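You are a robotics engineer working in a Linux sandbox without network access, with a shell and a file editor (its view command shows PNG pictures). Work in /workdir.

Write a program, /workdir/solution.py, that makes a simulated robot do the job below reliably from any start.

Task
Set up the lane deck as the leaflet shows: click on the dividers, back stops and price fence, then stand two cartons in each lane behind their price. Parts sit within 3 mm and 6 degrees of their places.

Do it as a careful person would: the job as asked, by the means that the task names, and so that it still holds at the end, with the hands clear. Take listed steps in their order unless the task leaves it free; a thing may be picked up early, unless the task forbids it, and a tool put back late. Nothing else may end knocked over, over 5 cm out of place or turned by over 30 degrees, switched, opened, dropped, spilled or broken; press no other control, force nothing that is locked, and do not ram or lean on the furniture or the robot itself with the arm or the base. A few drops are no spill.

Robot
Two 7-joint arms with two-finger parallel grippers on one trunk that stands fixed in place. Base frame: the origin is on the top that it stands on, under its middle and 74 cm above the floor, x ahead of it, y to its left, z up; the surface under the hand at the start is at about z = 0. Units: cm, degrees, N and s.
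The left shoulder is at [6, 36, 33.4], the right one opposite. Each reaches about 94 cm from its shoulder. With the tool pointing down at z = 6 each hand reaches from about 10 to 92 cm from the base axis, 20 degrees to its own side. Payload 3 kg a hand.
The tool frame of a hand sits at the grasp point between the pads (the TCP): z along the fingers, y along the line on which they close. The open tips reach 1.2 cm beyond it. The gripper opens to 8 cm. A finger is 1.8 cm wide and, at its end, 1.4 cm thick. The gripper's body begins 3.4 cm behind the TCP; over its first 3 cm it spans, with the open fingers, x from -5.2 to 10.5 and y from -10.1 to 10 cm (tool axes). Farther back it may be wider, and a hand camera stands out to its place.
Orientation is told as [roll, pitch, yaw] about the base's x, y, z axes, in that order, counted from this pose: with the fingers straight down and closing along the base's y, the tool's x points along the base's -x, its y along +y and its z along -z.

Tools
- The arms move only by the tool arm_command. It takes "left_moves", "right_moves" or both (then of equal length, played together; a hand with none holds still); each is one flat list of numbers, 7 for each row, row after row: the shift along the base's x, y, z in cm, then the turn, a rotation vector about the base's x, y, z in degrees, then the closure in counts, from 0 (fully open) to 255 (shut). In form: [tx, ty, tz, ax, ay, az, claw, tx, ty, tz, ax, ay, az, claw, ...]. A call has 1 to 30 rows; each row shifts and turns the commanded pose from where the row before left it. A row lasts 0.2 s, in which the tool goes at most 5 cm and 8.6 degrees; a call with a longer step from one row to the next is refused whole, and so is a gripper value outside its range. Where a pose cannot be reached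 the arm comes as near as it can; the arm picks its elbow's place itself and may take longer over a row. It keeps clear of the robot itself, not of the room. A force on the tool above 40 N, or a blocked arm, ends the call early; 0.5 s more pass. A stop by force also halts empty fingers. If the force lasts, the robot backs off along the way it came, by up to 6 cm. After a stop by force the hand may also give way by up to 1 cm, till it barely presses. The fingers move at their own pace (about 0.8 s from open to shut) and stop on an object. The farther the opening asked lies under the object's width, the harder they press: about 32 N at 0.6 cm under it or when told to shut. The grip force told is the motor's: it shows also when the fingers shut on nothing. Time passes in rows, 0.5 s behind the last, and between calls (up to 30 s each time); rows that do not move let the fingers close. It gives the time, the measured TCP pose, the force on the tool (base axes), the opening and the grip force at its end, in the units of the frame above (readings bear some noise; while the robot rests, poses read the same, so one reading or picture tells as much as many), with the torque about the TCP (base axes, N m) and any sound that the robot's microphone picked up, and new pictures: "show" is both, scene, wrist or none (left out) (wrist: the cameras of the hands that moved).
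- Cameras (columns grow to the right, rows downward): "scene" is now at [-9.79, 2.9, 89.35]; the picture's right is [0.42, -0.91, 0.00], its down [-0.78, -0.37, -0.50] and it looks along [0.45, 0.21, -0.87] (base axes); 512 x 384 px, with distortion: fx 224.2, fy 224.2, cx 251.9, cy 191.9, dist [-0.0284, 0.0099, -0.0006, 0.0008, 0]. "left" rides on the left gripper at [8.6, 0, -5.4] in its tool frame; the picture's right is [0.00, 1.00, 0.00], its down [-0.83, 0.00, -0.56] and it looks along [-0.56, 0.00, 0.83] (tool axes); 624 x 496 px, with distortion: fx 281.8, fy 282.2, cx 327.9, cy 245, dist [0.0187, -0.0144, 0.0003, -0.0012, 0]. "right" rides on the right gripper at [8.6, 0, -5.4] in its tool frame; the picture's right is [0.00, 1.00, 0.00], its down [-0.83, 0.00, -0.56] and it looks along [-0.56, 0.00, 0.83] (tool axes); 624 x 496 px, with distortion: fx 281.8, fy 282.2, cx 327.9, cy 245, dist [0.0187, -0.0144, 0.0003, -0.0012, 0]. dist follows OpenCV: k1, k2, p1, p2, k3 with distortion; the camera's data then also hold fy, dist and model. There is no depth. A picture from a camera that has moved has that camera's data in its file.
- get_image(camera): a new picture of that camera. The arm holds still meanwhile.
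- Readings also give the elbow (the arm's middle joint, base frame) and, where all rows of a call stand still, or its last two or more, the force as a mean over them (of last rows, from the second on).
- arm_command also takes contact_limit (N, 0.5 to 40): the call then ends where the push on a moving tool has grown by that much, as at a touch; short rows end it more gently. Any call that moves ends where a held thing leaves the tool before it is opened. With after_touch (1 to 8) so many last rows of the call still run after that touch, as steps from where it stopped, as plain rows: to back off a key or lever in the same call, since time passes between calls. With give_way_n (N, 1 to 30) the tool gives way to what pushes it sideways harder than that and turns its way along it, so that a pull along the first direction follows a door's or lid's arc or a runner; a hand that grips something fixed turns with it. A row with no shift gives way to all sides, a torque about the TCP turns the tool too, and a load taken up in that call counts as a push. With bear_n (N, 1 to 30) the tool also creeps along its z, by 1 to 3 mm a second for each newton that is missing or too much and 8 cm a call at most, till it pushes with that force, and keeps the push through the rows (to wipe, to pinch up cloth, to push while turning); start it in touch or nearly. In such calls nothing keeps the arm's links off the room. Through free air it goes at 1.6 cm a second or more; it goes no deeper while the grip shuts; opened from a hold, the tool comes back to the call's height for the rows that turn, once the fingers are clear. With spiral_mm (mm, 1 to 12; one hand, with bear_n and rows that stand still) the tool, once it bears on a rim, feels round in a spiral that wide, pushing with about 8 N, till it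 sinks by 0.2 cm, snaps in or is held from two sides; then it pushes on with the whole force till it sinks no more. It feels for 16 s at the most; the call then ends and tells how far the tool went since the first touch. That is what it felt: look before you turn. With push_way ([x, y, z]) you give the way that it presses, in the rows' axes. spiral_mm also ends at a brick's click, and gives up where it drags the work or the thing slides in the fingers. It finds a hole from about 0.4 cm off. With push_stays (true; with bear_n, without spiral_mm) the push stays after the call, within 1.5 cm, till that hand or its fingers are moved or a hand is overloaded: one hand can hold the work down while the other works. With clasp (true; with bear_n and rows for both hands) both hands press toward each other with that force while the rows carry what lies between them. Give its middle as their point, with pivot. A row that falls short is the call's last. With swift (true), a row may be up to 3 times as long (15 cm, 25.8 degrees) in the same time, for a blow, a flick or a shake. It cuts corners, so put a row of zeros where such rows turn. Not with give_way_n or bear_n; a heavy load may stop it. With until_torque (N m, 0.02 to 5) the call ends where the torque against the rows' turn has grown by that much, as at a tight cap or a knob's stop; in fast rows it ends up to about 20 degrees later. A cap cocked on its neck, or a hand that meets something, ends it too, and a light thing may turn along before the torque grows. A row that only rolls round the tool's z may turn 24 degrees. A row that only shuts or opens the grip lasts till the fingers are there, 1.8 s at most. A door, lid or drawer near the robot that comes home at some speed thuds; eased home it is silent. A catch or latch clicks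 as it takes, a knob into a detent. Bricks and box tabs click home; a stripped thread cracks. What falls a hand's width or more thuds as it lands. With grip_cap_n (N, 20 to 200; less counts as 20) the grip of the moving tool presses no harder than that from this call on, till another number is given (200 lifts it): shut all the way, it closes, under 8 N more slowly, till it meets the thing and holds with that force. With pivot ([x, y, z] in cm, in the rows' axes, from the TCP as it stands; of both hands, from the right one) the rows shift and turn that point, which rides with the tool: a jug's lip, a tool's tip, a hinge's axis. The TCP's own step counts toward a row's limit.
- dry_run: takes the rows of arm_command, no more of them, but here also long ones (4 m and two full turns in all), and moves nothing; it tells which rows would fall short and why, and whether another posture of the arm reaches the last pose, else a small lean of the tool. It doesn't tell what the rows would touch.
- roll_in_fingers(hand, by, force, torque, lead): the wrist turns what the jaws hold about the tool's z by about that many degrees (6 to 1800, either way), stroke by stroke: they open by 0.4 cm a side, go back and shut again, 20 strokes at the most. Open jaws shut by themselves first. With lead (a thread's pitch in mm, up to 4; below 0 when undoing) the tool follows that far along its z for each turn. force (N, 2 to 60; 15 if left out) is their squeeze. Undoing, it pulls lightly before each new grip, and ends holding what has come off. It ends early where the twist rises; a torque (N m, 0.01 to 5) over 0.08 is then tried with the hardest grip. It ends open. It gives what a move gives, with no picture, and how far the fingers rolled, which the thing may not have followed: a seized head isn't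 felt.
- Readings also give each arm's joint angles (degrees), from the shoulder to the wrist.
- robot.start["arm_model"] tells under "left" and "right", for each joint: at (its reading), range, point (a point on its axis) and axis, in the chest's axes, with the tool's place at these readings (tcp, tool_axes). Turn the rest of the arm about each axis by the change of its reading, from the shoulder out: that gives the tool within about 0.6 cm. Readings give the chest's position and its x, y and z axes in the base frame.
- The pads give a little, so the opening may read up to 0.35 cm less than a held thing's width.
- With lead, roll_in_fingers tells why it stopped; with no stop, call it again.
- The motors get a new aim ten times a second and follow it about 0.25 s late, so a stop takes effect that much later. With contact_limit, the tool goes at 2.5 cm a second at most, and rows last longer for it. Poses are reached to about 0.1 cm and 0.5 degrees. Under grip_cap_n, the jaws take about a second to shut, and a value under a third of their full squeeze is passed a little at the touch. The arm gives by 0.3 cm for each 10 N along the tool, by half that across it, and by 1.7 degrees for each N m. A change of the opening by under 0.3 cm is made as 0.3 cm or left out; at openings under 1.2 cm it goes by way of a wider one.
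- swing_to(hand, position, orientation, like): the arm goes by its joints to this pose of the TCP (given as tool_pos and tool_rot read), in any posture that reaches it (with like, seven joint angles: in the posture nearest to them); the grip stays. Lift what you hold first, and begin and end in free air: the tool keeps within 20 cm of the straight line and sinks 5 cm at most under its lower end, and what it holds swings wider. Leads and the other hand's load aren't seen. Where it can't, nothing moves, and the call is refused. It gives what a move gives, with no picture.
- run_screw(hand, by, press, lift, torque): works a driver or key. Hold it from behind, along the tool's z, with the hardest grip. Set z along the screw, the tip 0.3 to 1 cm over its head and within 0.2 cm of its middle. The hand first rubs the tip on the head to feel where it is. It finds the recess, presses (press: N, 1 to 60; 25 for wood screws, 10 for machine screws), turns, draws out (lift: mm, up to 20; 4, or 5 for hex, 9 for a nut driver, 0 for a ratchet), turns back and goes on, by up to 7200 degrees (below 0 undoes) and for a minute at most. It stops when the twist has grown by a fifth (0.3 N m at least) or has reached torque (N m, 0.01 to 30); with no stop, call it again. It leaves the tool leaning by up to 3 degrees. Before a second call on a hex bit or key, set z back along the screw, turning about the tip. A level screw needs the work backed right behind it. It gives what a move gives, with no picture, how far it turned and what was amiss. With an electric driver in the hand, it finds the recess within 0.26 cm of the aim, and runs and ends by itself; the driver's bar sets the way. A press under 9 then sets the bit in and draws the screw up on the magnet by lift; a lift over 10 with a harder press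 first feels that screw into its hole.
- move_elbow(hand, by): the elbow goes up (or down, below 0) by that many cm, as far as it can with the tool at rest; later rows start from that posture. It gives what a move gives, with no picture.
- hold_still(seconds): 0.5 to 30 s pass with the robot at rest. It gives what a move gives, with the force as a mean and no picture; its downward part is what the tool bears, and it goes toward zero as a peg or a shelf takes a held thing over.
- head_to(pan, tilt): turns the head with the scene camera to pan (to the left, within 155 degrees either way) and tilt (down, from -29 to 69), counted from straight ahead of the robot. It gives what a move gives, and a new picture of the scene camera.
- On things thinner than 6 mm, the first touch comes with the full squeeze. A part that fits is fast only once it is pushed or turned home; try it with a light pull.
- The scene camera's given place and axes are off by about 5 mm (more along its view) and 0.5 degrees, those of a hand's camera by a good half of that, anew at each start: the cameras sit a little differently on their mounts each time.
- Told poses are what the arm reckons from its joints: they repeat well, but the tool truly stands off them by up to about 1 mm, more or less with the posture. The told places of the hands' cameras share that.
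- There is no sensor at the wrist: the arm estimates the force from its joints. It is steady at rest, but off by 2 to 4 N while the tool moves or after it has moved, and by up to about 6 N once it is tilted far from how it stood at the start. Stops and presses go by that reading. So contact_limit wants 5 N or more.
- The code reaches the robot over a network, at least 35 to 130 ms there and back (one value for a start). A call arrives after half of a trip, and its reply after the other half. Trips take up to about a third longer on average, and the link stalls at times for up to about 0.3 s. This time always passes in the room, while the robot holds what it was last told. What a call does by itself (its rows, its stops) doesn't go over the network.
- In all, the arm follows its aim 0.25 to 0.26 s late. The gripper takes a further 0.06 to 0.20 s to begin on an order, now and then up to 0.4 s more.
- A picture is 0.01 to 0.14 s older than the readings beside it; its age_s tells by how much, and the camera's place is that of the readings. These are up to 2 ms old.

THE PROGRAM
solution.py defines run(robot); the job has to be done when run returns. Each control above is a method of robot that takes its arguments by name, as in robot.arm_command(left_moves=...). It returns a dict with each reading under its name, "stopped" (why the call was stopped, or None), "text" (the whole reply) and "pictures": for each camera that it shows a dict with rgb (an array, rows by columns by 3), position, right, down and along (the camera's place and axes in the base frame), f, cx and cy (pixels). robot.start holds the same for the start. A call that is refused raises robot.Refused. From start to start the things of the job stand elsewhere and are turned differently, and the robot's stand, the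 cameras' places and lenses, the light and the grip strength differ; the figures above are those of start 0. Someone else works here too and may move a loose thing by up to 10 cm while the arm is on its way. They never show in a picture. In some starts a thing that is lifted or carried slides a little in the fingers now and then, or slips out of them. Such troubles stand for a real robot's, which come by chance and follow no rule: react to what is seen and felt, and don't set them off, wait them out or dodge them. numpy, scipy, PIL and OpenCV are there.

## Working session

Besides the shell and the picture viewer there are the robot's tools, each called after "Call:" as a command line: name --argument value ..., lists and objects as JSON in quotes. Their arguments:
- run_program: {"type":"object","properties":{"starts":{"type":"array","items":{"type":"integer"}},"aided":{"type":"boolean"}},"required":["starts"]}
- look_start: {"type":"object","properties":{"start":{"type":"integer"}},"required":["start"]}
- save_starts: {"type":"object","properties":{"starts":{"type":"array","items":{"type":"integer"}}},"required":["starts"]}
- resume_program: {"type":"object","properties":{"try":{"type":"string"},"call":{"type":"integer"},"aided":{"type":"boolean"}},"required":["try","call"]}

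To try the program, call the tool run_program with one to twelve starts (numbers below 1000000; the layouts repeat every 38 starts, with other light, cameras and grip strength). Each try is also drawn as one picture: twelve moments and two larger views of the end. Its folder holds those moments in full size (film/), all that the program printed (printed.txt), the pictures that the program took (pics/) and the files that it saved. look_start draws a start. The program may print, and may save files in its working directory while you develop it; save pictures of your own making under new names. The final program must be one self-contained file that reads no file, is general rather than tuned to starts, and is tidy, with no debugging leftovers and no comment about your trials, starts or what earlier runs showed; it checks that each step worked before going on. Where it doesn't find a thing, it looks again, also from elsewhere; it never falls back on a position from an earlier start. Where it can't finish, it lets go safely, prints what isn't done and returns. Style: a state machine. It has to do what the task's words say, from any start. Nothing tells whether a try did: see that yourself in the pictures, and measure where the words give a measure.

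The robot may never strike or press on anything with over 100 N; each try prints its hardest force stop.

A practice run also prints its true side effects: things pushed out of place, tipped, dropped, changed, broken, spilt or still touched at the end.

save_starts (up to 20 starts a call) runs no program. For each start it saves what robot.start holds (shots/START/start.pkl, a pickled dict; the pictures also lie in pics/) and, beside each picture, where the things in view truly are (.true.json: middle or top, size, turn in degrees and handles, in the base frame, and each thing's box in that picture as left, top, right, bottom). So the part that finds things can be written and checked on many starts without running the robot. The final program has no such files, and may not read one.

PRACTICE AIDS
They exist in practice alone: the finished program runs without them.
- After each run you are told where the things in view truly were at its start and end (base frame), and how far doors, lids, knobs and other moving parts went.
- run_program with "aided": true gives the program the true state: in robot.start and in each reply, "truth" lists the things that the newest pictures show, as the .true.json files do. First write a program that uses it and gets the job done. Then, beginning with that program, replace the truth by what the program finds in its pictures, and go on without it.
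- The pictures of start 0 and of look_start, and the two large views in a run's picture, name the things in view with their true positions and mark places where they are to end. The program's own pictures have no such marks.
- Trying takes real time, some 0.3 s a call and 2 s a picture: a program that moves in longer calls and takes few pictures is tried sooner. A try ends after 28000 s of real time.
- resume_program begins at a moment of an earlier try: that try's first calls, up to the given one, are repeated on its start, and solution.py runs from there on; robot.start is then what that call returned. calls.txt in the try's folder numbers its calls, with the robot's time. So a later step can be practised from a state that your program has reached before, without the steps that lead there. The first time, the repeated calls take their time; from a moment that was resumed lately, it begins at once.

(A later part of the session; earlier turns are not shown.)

```bash
cd /workdir && cat src/d_arm.py
```

```text
# ---------------------------------------------------------------------------------------- the arms

TOOL_DOWN = np.diag([-1.0, 1.0, -1.0, 1.0])
CAMERA_ON_TOOL = pose((8.6, 0, -5.4), unit(np.array([[0, 1, 0], [-0.83, 0, -0.56], [-0.56, 0, 0.83]])).T)
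FULL_OPENING = 8.0
HAND_BODY = np.array([
    box(-2.1, 2.1, -10.4, 10.4, -10.3, -3.3),       # palm
    box(-5.4, 3.3, -2.0, 2.0, -10.3, -4.2),         # block beside the palm
    box(7.3, 11.5, -2.4, 2.4, -8.5, -4.4),          # camera
    box(2.0, 8.0, -1.2, 1.2, -10.3, -6.0),          # its stalk
    box(-5.5, 5.5, -5.5, 5.5, -29.0, -10.3)])       # flange and wrist


def finger_boxes(opening):
    half = opening / 2
    return np.array([box(-wide, wide, side * (half + inner), side * (half + outer), *span)
                     for side in (1, -1)
                     for wide, inner, outer, span in ((0.9, 0.0, 1.45, (0.0, 1.25)), (1.0, 0.0, 1.85, (-1.0, 0.0)),
                                                      (1.1, 0.1, 2.6, (-3.4, -1.0)))])


def hand_boxes(opening):
    return np.concatenate([finger_boxes(opening), HAND_BODY])


def tool_pose(position, roll_pitch_yaw):
    return pose(position, Rotation.from_euler('xyz', roll_pitch_yaw, degrees=True).as_matrix()) @ TOOL_DOWN


def yaw_and_lean(tools):
    """Splits tool orientations into a turn about the vertical and a lean (rotation vector) before it."""
    quaternion = Rotation.from_matrix((tools @ TOOL_DOWN)[..., :3, :3]).as_quat()
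    yaw = 2 * np.degrees(np.arctan2(quaternion[..., 2], quaternion[..., 3]))
    upright = Rotation.from_rotvec(np.multiply.outer(yaw, (0, 0, 1)), degrees=True)
    return yaw, (upright.inv() * Rotation.from_quat(quaternion)).as_rotvec(degrees=True)


class Chain:
    """The kinematics of one arm."""

    def __init__(self, model, start):
        chest = pose(start['chest position'], np.array(start['chest axes']).T)
        self.zero, self.limits = np.array(model['at']), np.array(model['range'])
        self.points = moved(chest, model['point'])
        self.axes = unit(np.array(model['axis']) @ chest[:3, :3].T)
        self.tool = chest @ pose(model['tcp'], np.array(model['tool_axes']).T)
        self.shoulder = self.points[0]
        self.sense = np.sign(self.axes[0, 2])

    def forward(self, joints):
        """The tool's pose and the joints' points and axes, for rows of joint angles."""
        angles = np.radians(joints - self.zero)[..., None, None]
        turn, place = np.eye(3), np.zeros((len(joints), 3))
        points, axes = [], []
        for index, (point, axis) in enumerate(zip(self.points, self.axes)):
            cross = np.cross(np.eye(3), axis)
            points.append(place + turn @ point)
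            turn = turn @ (np.eye(3) + np.sin(angles[:, index]) * cross + (1 - np.cos(angles[:, index])) * (cross @ cross))
            place = points[-1] - turn @ point
            axes.append(turn @ axis)
        frames = np.tile(np.eye(4), (len(joints), 1, 1))
        frames[:, :3, :3], frames[:, :3, 3] = turn, place
        return frames @ self.tool, np.stack(points, 1), np.stack(axes, 1)

    def bearing(self, tools):
        """The direction from the shoulder to the wrist."""
        wrist = tools[..., :3, 3] - 20 * tools[..., :3, 2] - self.shoulder
        return np.degrees(np.arctan2(wrist[..., 1], wrist[..., 0]))

    def solve(self, tools, seeds=None):
        """Joint angles with the elbow up for these poses, and the strain of each (inf: out of reach)."""
        tools = np.asarray(tools)
        low, high = self.limits[:, 0] + 4, self.limits[:, 1] - (4, 4, 4, 2, 4, 4, 4)
        if seeds is None:
            bearing = self.bearing(tools)
            seeds = np.tile([0.0, 15, 0, 120, 0, 45, 0], (len(tools), 1))
            seeds[:, 0] = self.sense * bearing
            seeds[:, 6] = wrap(self.sense * (bearing - yaw_and_lean(tools)[0]), self.limits[6].mean())
        joints = np.clip(seeds, low, high)
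        for iteration in range(36):
            reached, points, axes = self.forward(joints)
            turn = Rotation.from_matrix(tools[:, :3, :3] @ reached[:, :3, :3].transpose(0, 2, 1)).as_rotvec()
            error = np.c_[tools[:, :3, 3] - reached[:, :3, 3], 20 * turn]
            jacobian = np.concatenate([np.cross(axes, reached[:, None, :3, 3] - points), 20 * axes], 2)
            jacobian = np.radians(jacobian.transpose(0, 2, 1))
            pull = 0.5 * (np.clip(joints, low + 6, high - 6) - joints)
            pull[:, 2] -= 0.08 * joints[:, 2]
            pull *= iteration < 30
            rest = error[..., None] - jacobian @ pull[..., None]
            gram = jacobian @ jacobian.transpose(0, 2, 1) + 3e-4 * np.eye(6)
            step = pull + (jacobian.transpose(0, 2, 1) @ np.linalg.solve(gram, rest))[..., 0]
            joints = np.clip(joints + step / np.maximum(1, np.abs(step).max(1, keepdims=True) / 15), low, high)
        margin = np.minimum(joints - low, high - joints)
        margin[:, 3] = np.minimum(2 * margin[:, 3], joints[:, 3] - 35)
        drop = np.maximum(0, self.shoulder[2] + 12 - points[:, 3, 2])
        strain = (np.maximum(0, 1 - margin / 20) ** 2).sum(1) * 3 + (joints[:, 2] / 45) ** 2 + (drop / 8) ** 2
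        return joints, np.where((np.linalg.norm(error, axis=1) < 0.05) & (margin[:, 3] >= 0), strain, np.inf)

    def link_boxes(self, joints):
        """Boxes round the upper arm, the forearm and the wrist."""
        _, points, axes = self.forward(joints)
        wrist_end = points[:, 6] + axes[:, 6] * ((points[:, 5] - points[:, 6]) * axes[:, 6]).sum(1, keepdims=True)
        links = ((points[:, 1], points[:, 3], axes[:, 3], 8.0), (points[:, 3], points[:, 4], axes[:, 3], 8.5),
                 (points[:, 5], wrist_end, axes[:, 5], 6.0))
        boxes = np.tile(np.eye(4), (len(joints), len(links), 1, 1))
        for index, (first, second, across, radius) in enumerate(links):
            along = unit(second - first)
            columns = ((second - first) / 2 + 5.5 * along, radius * across, radius * np.cross(along, across))
            boxes[:, index, :3] = np.stack(columns + ((first + second) / 2,), axis=2)
        return boxes

    def sweep(self, first, second, first_joints, second_joints, pace=3.8):
        """Poses from one to the other, round the shoulder and the way that the wrist can turn."""
        ends = np.array([first, second])
        yaw, lean = yaw_and_lean(ends)
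        yaw = wrap(yaw, self.bearing(ends) - self.sense * np.array([first_joints[6], second_joints[6]]))
        way = np.linspace(*ends[:, :3, 3], 400) - self.shoulder
        radius = np.hypot(way[:, :1], way[:, 1:2])
        way[:, :2] *= np.maximum(1, np.linspace(*np.minimum(radius[[0, -1]], 38), 400) / radius)
        gone = np.r_[0, np.cumsum(np.linalg.norm(np.diff(way, axis=0), axis=1) + 1e-9)]
        turns = np.c_[yaw, lean]
        count = math.ceil(max(gone[-1] / pace, np.linalg.norm(turns[1] - turns[0]) / 7.5, 1))
        places = np.transpose([np.interp(np.linspace(0, gone[-1], count + 1), gone, column) for column in way.T])
        return [shift(*self.shoulder + place) @ spin(z=turn[0]) @ spin(*turn[1:]) @ TOOL_DOWN
                for place, turn in zip(places, np.linspace(*turns, count + 1))][1:]


def raised(frame, height):
    return shift(z=height) @ frame


def line(first, second, pace=3.8):
    """Poses on the straight way from one to the other, one for each row."""
    step = step_between(first, second)
    length, angle = apart(first, second)
    count = math.ceil(max(length / pace, angle / (2 * pace)) - 1e-3)
    return [pose(first[:3, 3] + share * step[:3], (spin(*share * step[3:]) @ first)[:3, :3])
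            for share in np.linspace(0, 1, count + 1)[1:]]


class Arm:
    """One arm with its gripper and its camera."""

    def __init__(self, robot, name, readings):
        self.robot, self.name, self.readings = robot, name, readings
        self.chain = Chain(robot.start['arm_model'][name], robot.start)
        self.side = np.sign(self.chain.shoulder[1])
        self.rest = tool_pose(self.chain.shoulder + (6, 54 * self.side, 6), (0, 0, 70 * self.side))
        self.ready = tool_pose(self.chain.shoulder + (42, -8 * self.side, 10), (0, 0, 0))
        self.aim, self.claw, self.halted, self.last_sound = self.tool, 0, False, None
        self.mount, self.table = np.eye(4), None
        self.partner, self.waiting, self.pops = None, False, []

    def read(self, what):
        return np.array(self.readings[f'{self.name}_{what}'], float)

    @property
    def tool(self):
        return tool_pose(self.read('tool_pos'), self.read('tool_rot'))

    @property
    def joints(self):
        return self.read('joint angles')

    @property
    def opening(self):
        return float(self.read('gripper_width'))

    @property
    def parked(self):
        return apart(self.tool, self.rest)[0] < 5

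    def boxes(self):
        return np.concatenate([self.tool @ hand_boxes(self.opening), self.chain.link_boxes(self.joints[None])[0]])

    def hand_as_thing(self):
        return Thing(Kind('hand', Shape(*(moved(part, CUBE) for part in hand_boxes(self.opening))), PALE, [], False, 1), self.tool)

    @property
    def keep_out(self):
        """The room that the other arm takes up, unless it is parked or can be before this one moves."""
        return list(self.partner.boxes()) if self.partner.waiting or not (self.parked or self.partner.parked) else []

    @property
    def drift(self):
        """How far the joints stand off the posture with the elbow over the hand."""
        joints, strain = self.chain.solve([self.tool])
        return self.joints - joints[0] if np.isfinite(strain[0]) else np.zeros(7)

    def rows(self, path):
        return [value for a, b in zip([self.aim, *path], path) for value in (*step_between(a, b).tolist(), self.claw)]

    def send(self, path, **options):
        """Sends one row for each pose; notes a snap, and where the hand was when a part clicked earlier popped off."""
        reply = self.robot.arm_command(**{f'{self.name}_moves': self.rows(path)}, **options)
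        self.readings.update(reply)
        fell_short = 'out of reach' in reply['text'] and np.greater(apart(self.tool, path[-1]), (0.3, 2)).any()
        self.halted = bool(reply['stopped']) or fell_short
        for sound in re.findall(r'\b(snap|pop)', str(reply.get('heard'))):
            if sound == 'pop' and self.last_sound != 'snap':
                self.pops += [part for tool in (self.aim, *path) for part in tool @ hand_boxes(self.opening)]
            self.last_sound = sound
        self.aim = self.tool if self.halted else path[-1]

    def follow(self, path, **options):
        """Goes along the poses through free air; false if the arm was halted on the way."""
        for at in range(0, len(path), 30):
            self.send(path[at:at + 30], **options)
            if self.halted:
                return False
            # What the arm stands off its aim is made up for in the next rows; small misses would only make it hunt.
            distance, angle = apart(self.aim, self.tool)
            if distance < 0.5 and angle < 1.0 or at + 30 >= len(path):
                self.aim = pose((self.tool if distance > 0.07 else self.aim)[:3, 3], (self.tool if angle > 0.55 else self.aim)[:3, :3])
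        return True

    def go(self, target, pace=3.8, **options):
        return self.follow(line(self.aim, target, pace), **options)

    def can_follow(self, path):
        corners = np.unique(np.linspace(0, len(path) - 1, 30).round().astype(int))
        try:
            reply = self.robot.dry_run(**{f'{self.name}_moves': self.rows([path[at] for at in corners])})
        except self.robot.Refused:
            return False
        return 'every row is in reach' in reply['text']

    def set_opening(self, opening):
        """Sets the opening that the fingers go to with the next rows."""
        self.claw = int(np.clip(round(255 * (1 - opening / FULL_OPENING)), 0, 255))

    def move_fingers(self, opening):
        self.set_opening(opening)
        self.send([self.aim])

    def press(self):
        """From a light touch, pushes down harder and harder till a snap is heard, giving way to the sides."""
        for depth in (0.48, *[0.16] * 6):
            aside = 0.012 * self.read('ft_force')[:2] * (depth < 0.4)
            self.send(line(self.aim, shift(*aside, -depth) @ self.aim, 0.16))
            if self.last_sound == 'snap' or self.halted or self.read('ft_force')[2] > 25:
                break
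        self.ease()

    def feel_round(self):
        """Bears down in a spiral till the load sinks in."""
        self.send([self.aim] * 3, bear_n=20, spiral_mm=4, push_way=[0, 0, -1])
        self.aim = self.tool
        self.ease()

    def ease(self):
        """Takes the downward push off the tool."""
        self.send([raised(self.aim, self.tool[2, 3] - self.aim[2, 3])])

    def raise_elbow(self):
        """Brings the elbow back over the hand, with the tool at rest."""
        sag = self.chain.forward(self.joints[None] - self.drift)[1][0, 3, 2] - self.read('elbow')[2]
        if sag > 2:
            self.readings.update(self.robot.move_elbow(hand=self.name, by=sag))

    def untwist(self):
        """Swings the joints to their plain posture; this takes free air all round the hand."""
        if np.abs(self.drift).max() > 15:
            try:
                self.readings.update(self.robot.swing_to(
                    hand=self.name, position=self.read('tool_pos').tolist(), orientation=self.read('tool_rot').tolist(),
                    like=(self.joints - self.drift).tolist()))
                self.aim = self.tool
            except self.robot.Refused:
                print(f'the {self.name} arm keeps its posture')

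    def picture(self, deck):
        picture = self.robot.get_image(camera=self.name)['pictures'][self.name]
        view = View(picture, self.mount, self.tool @ hand_boxes(self.opening)[:7])
        if self.table is not None:
            classify(view, self.table, deck)
        return view
```

```bash
cd /workdir && cat src/e_plan.py
```

```text
# ---------------------------------------------------------------------------------------- planning

TABLE_BOX = box(-60, 140, -130, 130, -5, 0)
WALL_BOX = box(39, 60, -130, 100, 0, 150)
APPROACH = 5.0
HOPELESS = 20.0


class Grip:
    """A way to hold a part: the tool's pose in the part's frame, its way out in its own, and the openings."""

    def __init__(self, tool, width, cost=0.0, way_out=-Z, openings=None):
        self.tool, self.width, self.cost, self.way_out = tool, width, cost, way_out
        self.before, self.after = openings or (max(width + 1.3, 2.0), max(width + 0.7, 1.4))
        self.hand_before, self.hand_after = hand_boxes(self.before), hand_boxes(self.after)
        self.stands = tool[2, 2] < -0.4 and moved(tool, CUBE @ self.hand_after[:, :3, :3].swapaxes(1, 2)
                                                  + self.hand_after[:, None, :3, 3])[..., 2].min() > 0.15

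    def backed(self, tool, distance=APPROACH):
        return tool @ shift(*distance * self.way_out)


def grips(kind, across, width, points, leans=range(0, 360, 15), towards=-Z):
    """Grips that close along one axis at points (x, y, z, cost), leaning about that axis."""
    found = []
    for (*point, cost), lean, closing in itertools.product(points, leans, (across, -across)):
        fingers = moved(spin(*lean * across), towards)
        found.append(Grip(pose(point, np.array([np.cross(closing, fingers), closing, fingers]).T), width, cost))
    gaps = clearance([grip.tool @ grip.hand_after for grip in found], kind.shape.boxes)
    return [grip for grip, gap in zip(found, gaps) if gap > 0.09]


def top_grips(kind, across, width, points, lean, openings=None):
    """Grips on a standing part, which the hand leaves straight upwards."""
    return [Grip(grip.tool, width, grip.cost + (math.acos(min(1, -grip.tool[2, 2])) / math.radians(30)) ** 2, grip.tool[2, :3], openings)
            for grip in grips(kind, across, width, points, range(-lean, lean + 1, 15)) if grip.stands]


OPEN_HAND, SHUT_HAND = (Grip(TOOL_DOWN, opening, openings=(opening, opening)) for opening in (FULL_OPENING, 0.0))
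ALONG_DIVIDER, ALONG_FENCE = (0, -2, 2, -4, 4), (-1.6, 1.6, -3.6, 3.6, -6, 6, -10, 10)
TOP_GRIPS = {
    DIVIDER: top_grips(DIVIDER, Y, 0.3, [(x, 0, z, abs(x) / 2 + z - 3.1) for x in ALONG_DIVIDER for z in (3.1, 3.6, 4.1)], 45),
    STOP: top_grips(STOP, X, 0.4, [(-1.1, 0, 5.0, 0), (-1.1, 0, 5.5, 0.4)], 30)
    + top_grips(STOP, Y, 4.2, [(-1.1, 0, 5.4, 1.0), (-1.1, 0, 5.8, 1.4)], 45),
    FENCE: top_grips(FENCE, X, 0.3, [(-0.65, y, z, z - 2.9 + abs(y) / 4) for y in ALONG_FENCE for z in (2.9, 3.4, 3.9)], 30)}
ALL_GRIPS = {
    DIVIDER: grips(DIVIDER, Y, 0.3, [(x, 0, z, abs(x) / 8 + z / 2 - 1.3) for x in (*ALONG_DIVIDER, -5.5, 5.5) for z in (2.6, 3.6)])
    + grips(DIVIDER, Y, 1.6, [(x, 0, z, 0.5 - z) for x in (*ALONG_DIVIDER, -5.5, 5.5) for z in (0.3, -0.4)])
    + [grip for side in (1, -1) for grip in grips(DIVIDER, Z, FOOT, [(x, 1.5 * side, FOOT / 2, 1) for x in (*ALONG_DIVIDER, -5.2, 5.2)],
                                                  [0], -side * Y)],
    STOP: grips(STOP, X, 0.4, [(-1.1, y, z, 0) for y in (0, -1.4, 1.4) for z in (4.6, 5.2)])
    + grips(STOP, Y, 4.2, [(0.4, 0, 0.4, 0), (1.0, 0, 0.4, 0.4), (-0.7, 0, 0.6, 0.2), (-1.4, 0, 0.6, 0.5), (-1.1, 0, 3, 1), (-1.1, 0, 5, 1)])
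    + grips(STOP, Z, FOOT, [(0.8, y, FOOT / 2, 0.5) for y in (-1.6, 1.6)], towards=-X),
    FENCE: grips(FENCE, X, 0.3, [(-0.65, y, z, abs(y) / 4 + z - 2.6) for y in ALONG_FENCE for z in (2.6, 3.6)])
    + grips(FENCE, Z, FOOT, [(x, y, FOOT / 2, abs(y) / 4) for x in (0.9, 1.2) for y in ALONG_FENCE], towards=-X)
    + grips(FENCE, X, 1.6, [(0, y, z, abs(y) / 4 + 0.5 - z) for y in ALONG_FENCE for z in (0.3, -0.4)])
    + grips(FENCE, Z, 3.4, [(x, y, 1.7, abs(y) / 4 + 1) for x in (-0.7, -1.3) for y in ALONG_FENCE], (-15, 0, 15), X)
    + grips(FENCE, spin(y=27)[2, :3], 3.75, [(-0.95, y, 1.21, abs(y) / 4 + 2) for y in ALONG_FENCE], [0], spin(y=27)[0, :3])}
NUDGE_GRIPS = {}
for carton, (_, depth, height) in zip(CARTONS, LANES):
    NUDGE_GRIPS[carton] = top_grips(carton, Y, CARTON_WIDTH, [(0, 0, height + 0.4, 0)], 30, (CARTON_WIDTH + 0.65,) * 2)
    TOP_GRIPS[carton] = (top_grips(carton, Y, CARTON_WIDTH, [(0, 0, height - down, 1.3 - down) for down in (1.3, 0.7, 0.2, -0.1)], 45)
                         + top_grips(carton, X, depth, [(0, 0, height - down, 2.3 - down) for down in (1.3, 0.0)], 45)
                         + top_grips(carton, Y, CARTON_WIDTH, [(0, 0, height + 0.1, 6)], 30, (CARTON_WIDTH + 0.6,) * 2))
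    ALL_GRIPS[carton] = (
        grips(carton, Y, CARTON_WIDTH, [(x * depth, 0, z, abs(x)) for x in (0, -0.25, 0.25, -0.5, 0.5) for z in (0.9, height / 2, height - 0.9)])
        + grips(carton, X, depth, [(0, y, z, abs(y) / 6) for y in (0, -1.7, 1.7) for z in (0.9, height / 2, height - 0.9)]))


def crowding(first, second, least=2.0):
    """What it costs that the boxes of one arm come near those of the other."""
    gaps = clearance(first, second, far=7.0)
    return np.where(gaps > least, 7 - gaps, np.inf)


class Place:
    """Where one part belongs, and its rank in the order of the work."""

    def __init__(self, name, kind, frame, rank):
        self.name, self.kind, self.frame, self.rank = name, kind, frame, rank
        self.nudges = 0

    def just_missed_by(self, thing):
        return thing.kind is self.kind and thing.in_lane and not thing.place and thing.is_at(self.frame, 0.9, 10)


def leaflet_steps(deck):
    """The places, step by step as the leaflet has them; low cartons go first, to leave the fingers room."""
    ranks = itertools.count()

    def place(name, kind, x, y):
        return Place(name, kind, deck @ shift(x, y, DECK_TOP), next(ranks))

    def row(name, ahead):
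        return [place(f'{name} {CARTONS[lane].name}', CARTONS[lane],
                      LANE_FRONT + 0.2 + 0.3 * ahead + (ahead + 0.5) * LANES[lane][1], LANE_Y[lane])
                for lane in np.argsort([height for _, _, height in LANES])]

    return [[place(f'divider {at + 1}', DIVIDER, 0, DIVIDER_Y[at]) for at in reversed(range(len(DIVIDER_Y)))],
            [place(f'back stop {at + 1}', STOP, STOP_X[at], LANE_Y[at]) for at in reversed(range(len(LANES)))],
            [place('price fence', FENCE, FENCE_X, 0)], row('rear', 1), row('front', 0)]


class Move:
    """One part's way, in one hand, to a goal: its place, or a spot on the table."""

    def __init__(self, arm, thing, grip, goal, place=None, cost=0.0):
        self.arm, self.thing, self.grip, self.goal, self.place, self.cost = arm, thing, grip, goal, place, cost
        self.hold, self.tries = grip.tool, 0
        self.tool_at_lift = self.target = self.end = None

    @property
    def grasp(self):
        return self.thing.frame @ self.hold

    @property
    def held(self):
        """The part's pose, reckoned from the hand's."""
        return self.arm.tool @ inverse(self.hold)

    @property
    def body(self):
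        """The boxes of the hand and its load, in the tool's frame."""
        return np.concatenate([hand_boxes(self.grip.width), inverse(self.hold) @ self.thing.kind.shape.boxes])


class Handover(Move):
    """A fallen part's way to a pose in the air, in which the other hand can take it by its top."""


class Nudge(Move):
    """A carton's way, within its lane, over the last bit to its place."""

    def __init__(self, arm, thing, grip, place, cost):
        goal = min(place.kind.twins(place.frame), key=lambda goal: apart(thing.frame, goal)[1])
        super().__init__(arm, thing, grip, goal, place, cost)
        self.end = goal @ grip.tool


class Push(Move):
    """A part's way before the fingers, which go from the start to the end."""

    def __init__(self, arm, thing, fingers, start, end, goal, cost):
        grip = Grip(inverse(thing.frame) @ start, fingers.width, 0, start[2, :3], (fingers.width,) * 2)
        super().__init__(arm, thing, grip, goal, None, cost)
        self.end = end


def cheapest_first(moves):
    return sorted(moves, key=lambda move: move.cost)


def varied(moves):
    """The best of the moves, with no more than two for one hand and grip, and those to goals well apart."""
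    picked = []
    for move in cheapest_first(moves):
        alike = [other for other in picked if other.arm is move.arm and other.grip is move.grip]
        if len(alike) < 2 and all(np.linalg.norm(other.goal - move.goal) > 8 for other in alike):
            picked.append(move)
    return picked[:24]


class Room:
    """What stands where, and the ways between."""

    def __init__(self, arms, deck):
        self.arms, self.deck, self.things, self.unseen = arms, deck, [], []
        self.failed_grasps, self.used_spots = [], []
        self.trunk = [Thing(HEAD_POLE, shift()), *(Thing(ARM_FOOT, shift(*arm.chain.shoulder[:2])) for arm in arms)]
        self.trunk_boxes, self.fixtures = np.concatenate([part.boxes for part in self.trunk]), []
        self.clutter = [deck @ box(-25, 39, -55, 50, 0, 9), deck @ box(22, 39, -35, 35, 0, 27), deck @ box(-30, 39, -130, -55, 0, 20)]

    def others(self, *without):
        return [other for other in (*self.things, *self.fixtures, *self.trunk, Thing(DECK, self.deck)) if other not in without]

    def obstacles(self, *without):
        """Boxes round all but the robot, which keeps its links clear of itself; the table comes first."""
        return np.concatenate([[TABLE_BOX, self.deck @ WALL_BOX, *self.clutter, *self.unseen],
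                               *(other.boxes for other in self.others(*without) if other not in self.trunk)])

    def reach_costs(self, arm, tools, options, obstacles, taking=True):
        """What it costs the arm to come to, or leave, each of these poses with these grips (inf: it can't)."""
        tools, obstacles = np.array(tools), np.array([*obstacles, *arm.keep_out])
        hands = np.array([grip.hand_before if taking else grip.hand_after for grip in options])
        ways_out = (tools[:, :3, :3] @ np.array([grip.way_out for grip in options])[..., None])[..., 0]
        cramping = [shift(*arm.partner.chain.shoulder[:2]) @ box(-12, 12, -11, 11, 0, 70), *self.trunk[0].boxes]
        costs = np.zeros(len(tools))
        for distance, whole_arm in ((0, False), (APPROACH / 2, False), (APPROACH, False), (0, True), (APPROACH, True)):
            left = np.flatnonzero(np.isfinite(costs))
            if not len(left):
                break
            poses = tools[left]
            poses[:, :3, 3] += distance * ways_out[left]
            if whole_arm:
                joints, strain = arm.chain.solve(poses)
                links = arm.chain.link_boxes(joints)[:, 1:]
                costs[left] += np.where(clearance(links, obstacles, far=0.1) > 0, strain / 2, np.inf)
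                costs[left] += (6 - clearance(np.concatenate([links, poses[:, None] @ hands[left]], 1), cramping, far=6)) / 3
            else:
                gaps = clearance(poses[:, None] @ hands[left], [*obstacles, *self.trunk_boxes], far=1.0)
                costs[left] += np.where(gaps > 0.12, (1 if distance else 2) * (1 - gaps) ** 2, np.inf)
        return costs

    def route(self, arm, start, goal, body, obstacles, margin, joints=None, pace=3.8):
        """The lowest way up, across and down on which the boxes of the body keep the margin, or None."""
        def gaps(path):
            bodies = np.array(path)[:, None] @ body
            return np.minimum(clearance(bodies, boxes[~tall], margin + 0.1), clearance(bodies, boxes[tall], margin + 0.1) + slack)

        obstacles = np.array([*obstacles, *arm.keep_out])
        boxes = np.concatenate([obstacles, self.trunk_boxes])
        tall = boxes[:, 2, 3] + np.abs(boxes[:, 2, :3]).sum(1) > 50
        slack = margin + 0.3 - clearance(np.array([start, goal])[:, None] @ body, boxes[tall], margin + 0.3).min()
        least = min(0.3, gaps([start, goal]).min()) - 0.1
        for floor in np.arange(min(start[2, 3], goal[2, 3]), 50, 1.0):
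            ends = [raised(end, max(0, floor - end[2, 3])) for end in (start, goal)]
            if gaps(ends).min() < margin:
                continue
            first = arm.chain.solve(ends[:1], None if joints is None else joints[None])[0][0]
            across = arm.chain.sweep(*ends, first, arm.chain.solve(ends[1:])[0][0], pace)
            between = [pose((a[:3, 3] + b[:3, 3]) / 2, b[:3, :3]) for a, b in zip([ends[0], *across], across)]
            if gaps(across + between).min() < margin:
                continue
            path = line(start, ends[0], 2.0) + across + line(ends[1], goal, 2.0)
            angles, strain = arm.chain.solve(path)
            if gaps(path).min() > least and np.isfinite(strain).all() and \
                    clearance(arm.chain.link_boxes(angles)[:, 1:], obstacles, far=0.1).min() > 0:
                return path
        return None

    def hover(self, move):
        """The tool's pose over the goal at which the load is still clear of all round it."""
        heights = np.arange(0 if isinstance(move, Handover) else 1.8, 14, 0.5)
        gaps = clearance([raised(move.goal, height) @ move.thing.kind.shape.boxes for height in heights], self.obstacles(move.thing))
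        return raised(move.goal @ move.hold, heights[np.argmax(gaps > 1.0)])

    def takes(self, arm, thing, options=None, ignored=()):
        """The grips with which the arm can take the thing, as (cost, grip), the cheapest first."""
        options = options or (TOP_GRIPS if thing.upright else ALL_GRIPS)[thing.kind]
        tools = thing.frame @ np.array([grip.tool for grip in options])
        costs = [grip.cost for grip in options] + self.reach_costs(arm, tools, options, self.obstacles(thing, *ignored))
        costs += 0 if thing.upright else 3 * (1 + tools[:, 2, 2])
        for tool in [tool for which, tool in self.failed_grasps if which is arm]:
            costs += 4 * np.exp(-(((tools - tool) * (3, 3, 3, 0.4)) ** 2).sum((1, 2)) / 2)
        return [(costs[at], options[at]) for at in np.argsort(costs) if np.isfinite(costs[at])]

    def endings(self, arm, thing, takes, goals, goal_costs, place=None):
        """The moves that set the thing down at one of the goals, from takes given as (cost, grip)."""
        found = []
        for cost, grip in takes[:1500 // len(goals)] if len(goals) else ():
            costs = cost + goal_costs + self.reach_costs(arm, goals @ grip.tool, [grip] * len(goals), self.obstacles(thing), False)
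            found += [Move(arm, thing, grip, goal, place, cost) for goal, cost in zip(goals, costs) if np.isfinite(cost)]
        return found

    def moves(self, thing, goals, goal_costs, options=None):
        """The moves that stand the thing at one of the goals."""
        return [move for arm in self.arms for move in self.endings(
            arm, thing, [(cost, grip) for cost, grip in self.takes(arm, thing, options) if grip.stands], goals, goal_costs)]

    def placings(self, thing, place, from_anywhere=False):
        """The moves that bring the standing thing to the place, the cheapest first; what clicks is held over its studs."""
< truncated lines 264-267 >
...        takes = [(grip.cost, grip) for grip in TOP_GRIPS[thing.kind]] if from_anywhere else self.takes(arm, thing)
            if thing.kind not in CARTONS:
                takes = [(cost + grip.cost, grip) for cost, grip in takes if (np.abs(grip.tool[:2, 3]) < (2.1, 3.7)).all()]
            found += self.endings(arm, thing, takes, goals, costs, place)
        return cheapest_first(found)

    def nudges(self, thing, place):
        """The moves that shift a carton by its very top, where the fingers fit in beside the others."""
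        beside = [other for other in self.things if other.in_lane]
        return cheapest_first([Nudge(arm, thing, grip, place, cost + arm.parked) for arm in self.arms
                               for cost, grip in self.takes(arm, thing, NUDGE_GRIPS[thing.kind], beside)])

    def stagings(self, thing, place, can_end):
        """Moves that stand the thing on the table where it can be taken with a grip that also suits its place."""
        frames, costs = self.spots(thing)
        onward = np.full(len(frames), np.inf)
        for last in itertools.islice(filter(can_end, self.placings(thing, place, True)[:40]), 12) if len(frames) else ():
            taking = self.reach_costs(last.arm, frames @ last.grip.tool, [last.grip] * len(frames), self.obstacles(thing))
            onward = np.minimum(onward, last.cost + taking)
        costs += onward
        best = [at for at in np.argsort(costs) if np.isfinite(costs[at]) and not thing.is_at(frames[at], 2, 10)][:25]
        for options in (TOP_GRIPS, ALL_GRIPS):
            yield from varied(self.moves(thing, frames[best], costs[best], options[thing.kind]))

    def pressings(self, thing):
        """The moves that bring shut fingers just over the clicked part's top edge, the cheapest first."""
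        top, tips = thing.kind.shape.corners[:, 2].max() + 0.3, moved(finger_boxes(0)[0], CUBE)
        options = [Grip(raised(grip.tool, top - moved(grip.tool, tips)[:, 2].min()), 0, grip.cost, grip.way_out, (0, 0))
                   for grip in TOP_GRIPS[thing.kind] if grip.width < 1 and grip.cost < 1]
        return cheapest_first([Move(arm, thing, grip, thing.frame, thing.place, cost)
                               for arm in self.arms for cost, grip in self.takes(arm, thing, options)])[:8]

    def handovers(self, giver, thing, takes):
        """The moves that hold the thing out to the other hand, from takes given as (cost, grip)."""
        tops, obstacles, pairs = TOP_GRIPS[thing.kind], self.obstacles(thing), []
        for cost, grip in takes[:40]:
            costs = crowding([top.tool @ top.hand_before for top in tops], grip.tool @ grip.hand_after)
            costs += [cost + top.cost / 2 for top in tops]
            pairs += [(costs[at], grip, tops[at]) for at in np.argsort(costs)[:2] if np.isfinite(costs[at])]
        return [move for cost, grip, top in sorted(pairs, key=lambda pair: pair[0])[:8]
                for move in self.meetings(giver, thing, grip, top, cost, obstacles)]

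    def meetings(self, giver, thing, grip, top, cost, obstacles):
        """The best handovers from one grip to another, with the two hands leaning towards each other."""
        between = unit(grip.tool[:3, 2] + top.tool[:3, 2] + 0.01 * top.tool[:3, 0])
        tips = [pose(rotation=Rotation.align_vectors([-Z], [unit(between + bias * top.tool[:3, 2])])[0].as_matrix()) for bias in (0, 1)]
        turns = [spin(z=yaw) @ tip @ shift(*-thing.kind.shape.middle) for tip in tips for yaw in range(0, 360, 30)]
        turns = [turn for turn in turns if (turn @ (grip.tool - top.tool))[1, 2] * giver.side <= 0]
        frames = np.array([shift(*point) @ turn for point in grid((26, 36, 44), (-12, 0, 12), (14, 20)).reshape(-1, 3) for turn in turns])
        costs = cost + frames[:, 2, 3] / 6 + self.reach_costs(giver, frames @ grip.tool, [grip] * len(frames), obstacles, False)
        frames, costs = frames[np.isfinite(costs)], costs[np.isfinite(costs)]
        if not len(frames):
            return []
        costs += self.reach_costs(giver.partner, frames @ top.tool, [top] * len(frames), obstacles)
        costs += 3 - clearance(shift(z=-14) @ frames[:, None] @ thing.kind.shape.boxes, obstacles[1:]).clip(0)
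        links = [arm.chain.link_boxes(arm.chain.solve(frames @ one.tool)[0]) for arm, one in ((giver, grip), (giver.partner, top))]
        costs += crowding(*links)
        return [Handover(giver, thing, grip, frames[at], None, costs[at]) for at in np.argsort(costs)[:3] if np.isfinite(costs[at])]

    def receptions(self, given):
        """The moves by which the free hand can take the part that the other one holds out, the cheapest first."""
        arm, thing, giver_boxes = given.arm.partner, given.thing, given.arm.boxes()
        moves = [Move(arm, thing, grip, thing.frame, None, cost / 2) for cost, grip in self.takes(arm, thing, TOP_GRIPS[thing.kind])]
        for move in moves:
            move.cost += crowding([move.grasp @ move.grip.hand_before], giver_boxes, 1.0)[0]
        return cheapest_first([move for move in moves if np.isfinite(move.cost)])[:15]

    def fits(self, move):
        """Whether the hand, as it holds the part now, has room at the goal."""
        grip = Grip(move.hold, move.grip.width, 0, move.grip.way_out)
        return bool(self.endings(move.arm, move.thing, [(0, grip)], np.array([move.goal]), 0))

    def spots(self, thing, tip=np.eye(4), away_from=()):
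        """Poses in which the thing, turned so, may rest on the free table, and how awkward each is."""
        spots = np.array([(x, y, yaw) for x in (-14, -6, 2, 9, 12, 15) for y in range(-42, 43, 6) for yaw in range(-180, 180, 45)])
        frames = np.array([self.deck @ shift(x, y) @ spin(z=yaw) for x, y, yaw in spots]) @ thing.kind.resting(tip)
        gaps = clearance(frames[:, None] @ thing.kind.shape.boxes, [*self.obstacles(thing)[1:], *self.trunk_boxes], far=6)
        costs = np.linalg.norm(frames[:, :3, 3] - thing.middle, axis=1) / 20 + (6 - gaps) / 2 + np.abs(spots[:, 1]) / 30
        costs += np.abs(spots[:, 2]) / 180 * (tip[2, 2] == 1)
        for point in self.used_spots:
            costs += 3 * (np.linalg.norm(frames[:, :3, 3] - point, axis=1) < 2)
        for point in away_from:
            gaps[np.linalg.norm(frames[:, :3, 3] - point, axis=1) < 17] = 0
        best = [at for at in np.argsort(costs) if gaps[at] > 2][:120]
        return frames[best], costs[best]

    def pushes(self, thing):
        """The ways to shove the thing to where it is easier to grip, the cheapest first."""
        fingers, obstacles, found = OPEN_HAND if thing.kind is FENCE else SHUT_HAND, self.obstacles(thing), []
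        if thing.kind is FENCE:
            ways = [(0, aside, 1.55 + lean / 100, lean, 0) for lean in (0, 3, 6, 10, 14, 18) for aside in (0, -1.5, 1.5, -3, 3)]
        else:
            ways = [(heading, 0, thing.lowest + height, 0, yaw)
                    for heading in range(0, 360, 45) for height in (1.55, 2.2, 3.2) for yaw in range(0, 360, 90)]
        for heading, group in itertools.groupby(ways, key=lambda way: way[0]):
            course = shift(*thing.middle[:2]) @ pose(rotation=self.deck[:3, :3]) @ spin(z=heading)
            lanes = np.array([[course @ shift(behind, aside, height) @ spin(y=-lean) @ spin(z=yaw) @ TOOL_DOWN
                               for behind in np.arange(10, -14, -0.1)] for _, aside, height, lean, yaw in group])

            def meeting(frame, gap):
                gaps = [clearance(lane[:, None] @ fingers.hand_before, frame @ thing.kind.shape.boxes, 1) for lane in lanes]
                return np.array([lane[np.argmax(gap > along)] for lane, along in zip(lanes, gaps)])

            local, starts = inverse(course) @ thing.frame, meeting(thing.frame, 0.4)
            squared = spin(z=math.degrees(math.atan(local[0, 1] / local[1, 1])) if thing.kind is FENCE else 0)
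            start_costs = [self.reach_costs(arm, starts, [fingers] * len(lanes), self.obstacles()) for arm in self.arms]
            for distance in np.arange(1.5, 12, 0.5 if thing.kind is FENCE else 1.5) if np.isfinite(start_costs).any() else ():
                goal = course @ shift(-distance) @ squared @ local
                room = clearance([raised(goal, 0.3) @ thing.kind.shape.boxes], [*obstacles, *self.trunk_boxes])[0]
                if room < -0.3:
                    break
                ends = meeting(goal, 0)
                afterwards = min([HOPELESS, *(cost for arm in self.arms for cost, _ in self.suppose(thing, goal, self.takes, arm, thing))])
                for arm, costs in zip(self.arms, start_costs):
                    costs = costs + self.reach_costs(arm, ends, [fingers] * len(lanes), obstacles) + afterwards + distance / 10
                    found += [Push(arm, thing, fingers, start, end, goal, cost + abs(moved(inverse(course), end[:3, 3])[1]) / 5)
                              for start, end, cost in zip(starts, ends, costs) if np.isfinite(cost) and apart(start, end)[0] > 1]
        return cheapest_first(found)

    @staticmethod
    def suppose(thing, frame, question, *arguments):
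        """The answer to the question if the thing stood in that pose."""
        true_frame, thing.frame = thing.frame, frame
        answer = question(*arguments)
        thing.frame = true_frame
        return answer

    def rightings(self, thing, away_from=()):
        """Moves that stand the thing on the free table or, if it has fallen, hand it over to be stood there."""
        spots = self.spots(thing, away_from=away_from)
        yield from varied(self.moves(thing, *spots))
        if thing.upright:
            yield from varied(self.moves(thing, *spots, ALL_GRIPS[thing.kind]))
        else:
            yield from cheapest_first([move for arm in self.arms for move in self.handovers(arm, thing, self.takes(arm, thing))])[:12]

    def layings(self, thing):
        """Moves that lay the fallen thing, as it is, on the free table where it can be righted."""
        spots = self.spots(thing, pose(rotation=thing.frame[:3, :3]))
        moves = cheapest_first([move for arm in self.arms for move in self.endings(arm, thing, self.takes(arm, thing), *spots)])
        tried = []
        for move in moves:
            if len(tried) < 8 and not any(np.less(apart(move.goal, goal), (15, 30)).all() for goal in [thing.frame, *tried]):
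                tried.append(move.goal)
                if self.suppose(thing, thing.kind.laid_down(move.goal), lambda: any(self.rightings(thing))):
                    yield from [other for other in moves if other.goal is move.goal or np.allclose(other.goal, move.goal)][:3]

    def shifts(self, thing, away_from=()):
        """Moves that bring the thing nearer to standing free on the table."""
        yield from self.rightings(thing, away_from)
        if not thing.upright:
            yield from self.layings(thing)

    def options(self, place, can_end):
        """Moves that help to fill the place, the most direct first."""
        loose = [thing for thing in self.things if not thing.place]
        on_deck = [thing for thing in loose if clearance([thing.boxes], [self.deck @ DECK_BOX @ np.diag((1, 1, 12, 1))])[0] < 0]
        intruders = [thing for thing in on_deck if clearance([thing.boxes], place.frame @ place.kind.shape.boxes)[0] < 0.1]
        fitting = [thing for thing in loose if thing.kind is place.kind and set(intruders) <= {thing}]
        for thing in loose:
            if thing.kind is FENCE and thing.upright and not any(self.takes(arm, thing) for arm in self.arms):
                yield from [push for push in self.pushes(thing)[:6] if push.cost < HOPELESS]
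        for thing in on_deck:
            if place.just_missed_by(thing) and place.nudges < 3:
                yield from self.nudges(thing, place)[:6]
            if thing in fitting and thing.upright:
                yield from self.placings(thing, place)[:6]
        for thing in on_deck:
            yield from self.shifts(thing)
        for thing in on_deck:
            yield from self.pushes(thing)[:6]
        moves = [move for thing in fitting if thing.upright for move in self.placings(thing, place)]
        yield from sorted(moves, key=lambda move: move.cost + move.arm.parked)[:40]
        for thing in sorted(fitting, key=lambda thing: not thing.upright):
            yield from self.stagings(thing, place, can_end) if thing.upright else self.shifts(thing)
            if thing.kind is FENCE:
                yield from self.pushes(thing)[:6]
        cramped = [thing.middle for thing in (intruders or fitting)[:1]] + [place.frame[:3, 3]]
        movable = loose + [thing for thing in self.things if thing.kind in CARTONS and thing.place and thing.place.rank > place.rank]
        gaps = [np.linalg.norm(thing.middle - cramped, axis=1).min() for thing in movable]
        for thing in [movable[at] for at in np.argsort(gaps) if 0 < gaps[at] < 15 and (intruders or fitting)]:
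            yield from self.shifts(thing, cramped)
        for thing in fitting:
            yield from self.pushes(thing)[:6]

    def onward(self, move):
        """Other ends for a move whose part is in the hand: standing on the table, in the other hand, or laid down."""
        arm, thing = move.arm, move.thing
        takes = [(0, Grip(move.hold, move.grip.width, 0, move.grip.way_out))]
        avoided = [move.goal[:3, 3]] if move.tries > 1 and not move.place else []
        yield from cheapest_first(self.endings(arm, thing, takes, *self.spots(thing, away_from=avoided)))[:20]
        if move.tries < 2:
            yield from [other for other in cheapest_first(self.handovers(arm, thing, takes))
                        if np.greater(apart(other.goal, move.goal), (5, 20)).any()]
        for tip in [pose(rotation=(move.tool_at_lift @ inverse(move.hold))[:3, :3]), *thing.kind.rests[1:]]:
            yield from cheapest_first(self.endings(arm, thing, takes, *self.spots(thing, pose(rotation=tip[:3, :3]), avoided)))[:10]

    def sights(self, arm, target, distance, pitch, yaw):
        """Poses of the tool from which its camera looks at the target, those nearest the wish first."""
        options = grid(pitch + np.arange(-30, 31, 10), (-20, 0, 20), yaw + np.arange(-45, 46, 15)).reshape(-1, 3)
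        tools = Rotation.from_euler('yxz', options, degrees=True).as_matrix()
        tools = np.array([pose(rotation=rotation) for rotation in tools]) @ TOOL_DOWN
        cameras = tools @ CAMERA_ON_TOOL
        tools[:, :3, 3] = target - distance * cameras[:, :3, :3] @ unit(np.array([0, -0.16, 1])) - cameras[:, :3, 3]
        costs = self.reach_costs(arm, tools, [OPEN_HAND] * len(tools), self.obstacles())
        costs += (((options - (pitch, 0, yaw)) / (15, 15, 25)) ** 2).sum(1)
        costs[clearance(tools[:, None] @ hand_boxes(FULL_OPENING), [*self.obstacles(), *self.trunk_boxes]) < 2.5] = np.inf
        return [tools[at] for at in np.argsort(costs)[:5] if np.isfinite(costs[at])]
```

```bash
cd /workdir && sed -n 1,270p src/f_job.py
```

```text
# ---------------------------------------------------------------------------------------- the job

CARRYING_PACE = 2.4
MOST_SETBACKS, MOST_MOVES, MOST_STATES = 20, 70, 700
CLOSE_ENOUGH = 0.25, 4.5
WHOLE_TABLE = (-26, -52), (36, 48)


class Job:
    """The state machine: each state is a method that returns the next state, or None at the end."""

    def __init__(self, robot):
        self.robot, self.readings = robot, dict(robot.start)
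        self.arms = [Arm(robot, name, self.readings) for name in ('left', 'right')]
        self.arms[0].partner, self.arms[1].partner = self.arms[::-1]
        self.room = self.move = None
        self.steps, self.views = [], []
        self.amiss_at, self.inspected, self.doubted = None, [], []
        self.setbacks = self.moves_begun = self.dead_ends = 0

    def run(self):
        state = self.clear_view
        for _ in range(MOST_STATES):
            try:
                state = state()
            except self.robot.Refused as refusal:
                state = self.setback(f'a call was refused: {refusal}', self.recover if self.setbacks < MOST_SETBACKS + 5 else None)
            if state is None:
                break
        self.finish()

    # ---- helpers

    def open_places(self, step):
        return [place for place in step if not any(thing.place is place for thing in self.room.things)]

    def way_to(self, arm, goal, opening, then=()):
        """A way for the empty hand to the goal, from which the arm can go on along more poses, or None."""
        body = hand_boxes(max(opening, arm.opening))
        for margin in (2.9, 1.0):
            path = self.room.route(arm, arm.tool, goal, body, self.room.obstacles(), margin, arm.joints)
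            if path and arm.can_follow(path + list(then)):
                return path
        return None

    def travel(self, arm, goal, opening=FULL_OPENING):
        """Takes the empty hand to the goal."""
        path = self.way_to(arm, goal, opening)
        if path:
            arm.set_opening(opening)
        arrived = bool(path) and arm.follow(path)
        if arrived:
            arm.raise_elbow()
        return arrived

    def untwist(self, arm):
        if np.abs(arm.drift).max() > 65 and self.travel(arm, arm.ready):
            arm.untwist()

    def park(self, arm):
        if not arm.parked:
            self.untwist(arm)
            if self.travel(arm, arm.rest):
                arm.untwist()
        arm.waiting = not arm.parked

    def park_both(self):
        for arm in sorted(self.arms, key=lambda arm: arm.waiting) * 2:
            self.park(arm)

    def make_ready(self, arm):
        self.park(arm.partner)
        self.untwist(arm)

    def look(self, arm, x, y, distance, pitch=20, yaw=0):
        """A view of a spot given in the deck's frame, or None."""
        self.make_ready(arm)
        for tool in self.room.sights(arm, moved(self.room.deck, (x, y, 1)), distance, pitch, yaw):
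            if self.travel(arm, tool):
                return arm.picture(self.room.deck)
        return None

    def nearer_arm(self, x, y):
        spot = moved(self.room.deck, (x, y, 0))
        return min(self.arms, key=lambda arm: np.linalg.norm(spot - arm.chain.shoulder) + 25 * arm.parked)

    def update(self, views, low, high):
        """Brings the things between low and high up to date with the views, and looks there for those missing."""
        room = self.room
        for thing in list(room.things):
            near, others = best_views(thing, views), room.others(thing)
            score, shown = agreement(thing, near, others)
            spot = moved(inverse(room.deck), thing.middle)[:2]
            if shown < 0.7 or (spot < low).any() or (spot > high).any():
                continue
            if thing.place and thing.kind not in CARTONS and score > 0.2:
                continue
            seen = along_lane(thing, near, others) if thing.in_lane else None
            seen, score = (seen, 1.0) if seen else relocate(thing, near, others)
            if thing.place and score > 0.2 and seen.is_at(thing.place.frame, *(CLOSE_ENOUGH if thing.in_lane else (0.35, 5))):
                thing.frame = seen.frame if thing.in_lane else thing.frame
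                continue
            if thing.place:
                self.setback(f'the {thing.place.name} is off its place', None)
            thing.frame, thing.place = seen.frame, None
            if score < 0.55:
                room.things.remove(thing)
        if self.missing():
            volume = Volume(views, room.deck, low, high, room.others())
            for kind, count in self.missing().items():
                likely = [place.frame for step in self.steps for place in self.open_places(step) if place.kind is kind]
                room.things += Search(kind, volume, views, room.others()).find(count, likely)
        for place in self.open_places(self.current_step() or []):
            for thing in room.things:
                if place.just_missed_by(thing) and thing.is_at(place.frame, *CLOSE_ENOUGH):
                    thing.place = place

    def current_step(self):
        return next((step for step in self.steps if self.open_places(step)), None)

    def next_place(self):
        return max(self.open_places(self.current_step()), key=lambda place: any(map(place.just_missed_by, self.room.things)))

    def missing(self):
        counts = {kind: kind.count - sum(thing.kind is kind for thing in self.room.things) for kind in KINDS}
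        return {kind: count for kind, count in counts.items() if count}

    def setback(self, text, state):
        print(text)
        self.setbacks += 1
        return state

    # ---- states: finding things

    def clear_view(self):
        for arm in self.arms:
            high = raised(arm.tool, max(0, 40 - arm.tool[2, 3]))
            arm.follow(line(arm.tool, high) + arm.chain.sweep(high, arm.rest, arm.joints, arm.chain.solve([arm.rest])[0][0]))
            arm.untwist()
        return self.locate_deck

    def locate_deck(self):
        pan, tilt = self.robot.start['head pan, tilt']
        for turn, dip in ((0, 0), (15, -8), (-15, -8), (35, 0), (-35, 0)):
            deck = find_deck(View(self.robot.head_to(pan=pan + turn, tilt=tilt + dip)['pictures']['scene']))
            if deck is not None:
                self.room = Room(self.arms, deck)
                return self.calibrate_cameras
        return self.setback('the deck was not found', None)

    def calibrate_cameras(self):
        """Looks at the studs from several sides with each hand, and on the way at that hand's side of the table."""
        studs, self.views = [], []
        for arm in self.arms[::-1]:
            arm.mount, arm.table = np.eye(4), None
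            close = [self.look(arm, -1, y, distance + 3 * self.setbacks, pitch, yaw)
                     for y, distance, pitch, yaw in ((0, 34, 25, 0), (6, 27, 15, -60), (-6, 27, 15, 60), (0, 25, 5, 0))]
            studs.insert(0, list(filter(None, close)))
            self.views.insert(0, studs[0] + self.survey(arm))
        result = calibrate(studs, self.room.deck)
        if result is None:
            return self.setback('the studs were not made out', self.locate_deck if self.setbacks < 2 else None)
        self.room.deck, mounts = result
        self.steps = leaflet_steps(self.room.deck)
        for arm, mount, views in zip(self.arms, mounts, self.views):
            for view in views:
                view.frame = view.told @ mount
            arm.mount, arm.table = mount, table_colour(views, self.room.deck)
            for view in views:
                classify(view, arm.table, self.room.deck)
        self.views = sum(self.views, [])
        return self.take_stock

    def survey(self, arm):
        spots = [(10, 0, 10), (14, 18, 10), (14, 40, 15), (-5, 46, 30), (-8, 30, 35), (-5, 16, 30)]
        return list(filter(None, [self.look(arm, x, y * arm.side, 38, pitch) for x, y, pitch in spots]))

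    def take_stock(self):
        room = self.room
        leaflet = find_leaflet(self.views, room.deck)
        room.fixtures.append(Thing(LEAFLET, leaflet) if leaflet is not None else Thing(LEAFLET, room.deck @ shift(20)))
        self.update(self.views, *WHOLE_TABLE)
        room.clutter, self.views = find_clutter(self.views, room.deck, room.others()), []
        return self.search_table if self.missing() else self.choose

    def search_near(self):
        """Looks from all sides at the spot at which something went amiss; what was seen only faintly is sought anew."""
        x, y, _ = moved(inverse(self.room.deck), self.amiss_at)
        arm = self.nearer_arm(x, y)
        views = list(filter(None, [self.look(arm, min(x, 20), y, distance, pitch, yaw * arm.side) for distance, pitch, yaw in
                                   ((34, 30, 0), (28, -5, 90), (28, -5, 10), (28, -5, -70), (28, -5, -150))]))
        self.room.things = [thing for thing in self.room.things if thing.sure]
        self.update(views, np.maximum((x - 20, y - 20), WHOLE_TABLE[0]), np.minimum((x + 20, y + 20), WHOLE_TABLE[1]))
        self.room.unseen, self.amiss_at = [], None
        return self.search_table if self.missing() else self.choose

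    def search_table(self):
        self.update([view for arm in self.arms for view in self.survey(arm)], *WHOLE_TABLE)
        for kind, count in self.missing().items():
            self.setback(f'{count} {kind.name} not found', None)
        return self.choose

    def lose(self, text, thing):
        self.amiss_at = thing.middle
        self.room.things.remove(thing)
        self.room.unseen = [shift(*thing.middle[:2]) @ box(-12, 12, -12, 12, 0, 10)]
        return self.setback(f'{thing.kind.name}: {text}', self.search_near)

    def inspect(self):
        """Looks at the deck to see that all that was put there sits at its place."""
        arm = self.nearer_arm(0, 0)
        views = list(filter(None, [self.look(arm, -2, y, 30, pitch) for y, pitch in ((9, 25), (0, 5), (-9, 25))]))
        self.update(views, (-25, -32), (22, 32))
        self.inspected = [thing for thing in self.room.things if thing.place]
        return self.search_table if self.missing() else self.choose

    # ---- states: moving a part

    def choose(self):
        """Picks the next move; what has been set is inspected before each new step and at the end."""
        self.note_doubts()
        if any(arm.waiting for arm in self.arms):
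            self.park_both()
        self.move, step = None, self.current_step()
        unchecked = any(thing.place and thing not in self.inspected for thing in self.room.things)
        if self.setbacks >= MOST_SETBACKS or self.moves_begun >= MOST_MOVES:
            return None
        if self.amiss_at is not None:
            return self.search_near
        if self.doubted:
            return self.inspect if unchecked else self.secure
        if step is None or unchecked and step == self.open_places(step):
            return self.inspect if unchecked else None
        self.move = next(filter(self.feasible, self.room.options(self.next_place(), self.can_end)), None)
        self.moves_begun += 1
        return self.nudge if isinstance(self.move, Nudge) else self.approach if self.move else self.dead_end

    def dead_end(self):
        """Looks round again when no move helps; a carton that is all but at its place is left there."""
        place = self.next_place()
        for thing in self.room.things:
            if place.just_missed_by(thing):
                thing.place, place.frame = place, thing.frame
                return self.setback(f'the {place.name} may stand a little off, and there is no room to grip it', self.choose)
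        self.dead_ends += 1
        return self.setback(f'no way to set the {place.name}', self.search_table if self.dead_ends < 4 else None)

    def note_doubts(self):
        """Doubts the clicked parts near which a hand moved while something was heard to pop off."""
        pops = [part for arm in self.arms for part in arm.pops]
        self.doubted = [thing for thing in self.room.things if thing.place and thing.kind not in CARTONS
                        and (thing in self.doubted or pops and clearance([thing.boxes], pops, far=6)[0] < 6)]
        self.inspected = [thing for thing in self.inspected if not (pops and thing in self.doubted)]
        for arm in self.arms:
            arm.pops = []

    def secure(self):
        """Presses a part that may have come loose down again, with shut fingers on its top edge."""
        thing = self.doubted.pop()
        for move in self.room.pressings(thing):
            self.make_ready(move.arm)
            if self.travel(move.arm, move.grip.backed(move.grasp), 0) and self.close_in(move):
                move.arm.last_sound = None
                move.arm.press()
                self.let_go(move)
                return self.setback(f'the {thing.place.name} was pressed again', self.choose)
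        return self.setback(f'the {thing.place.name} may be loose', self.choose)
```

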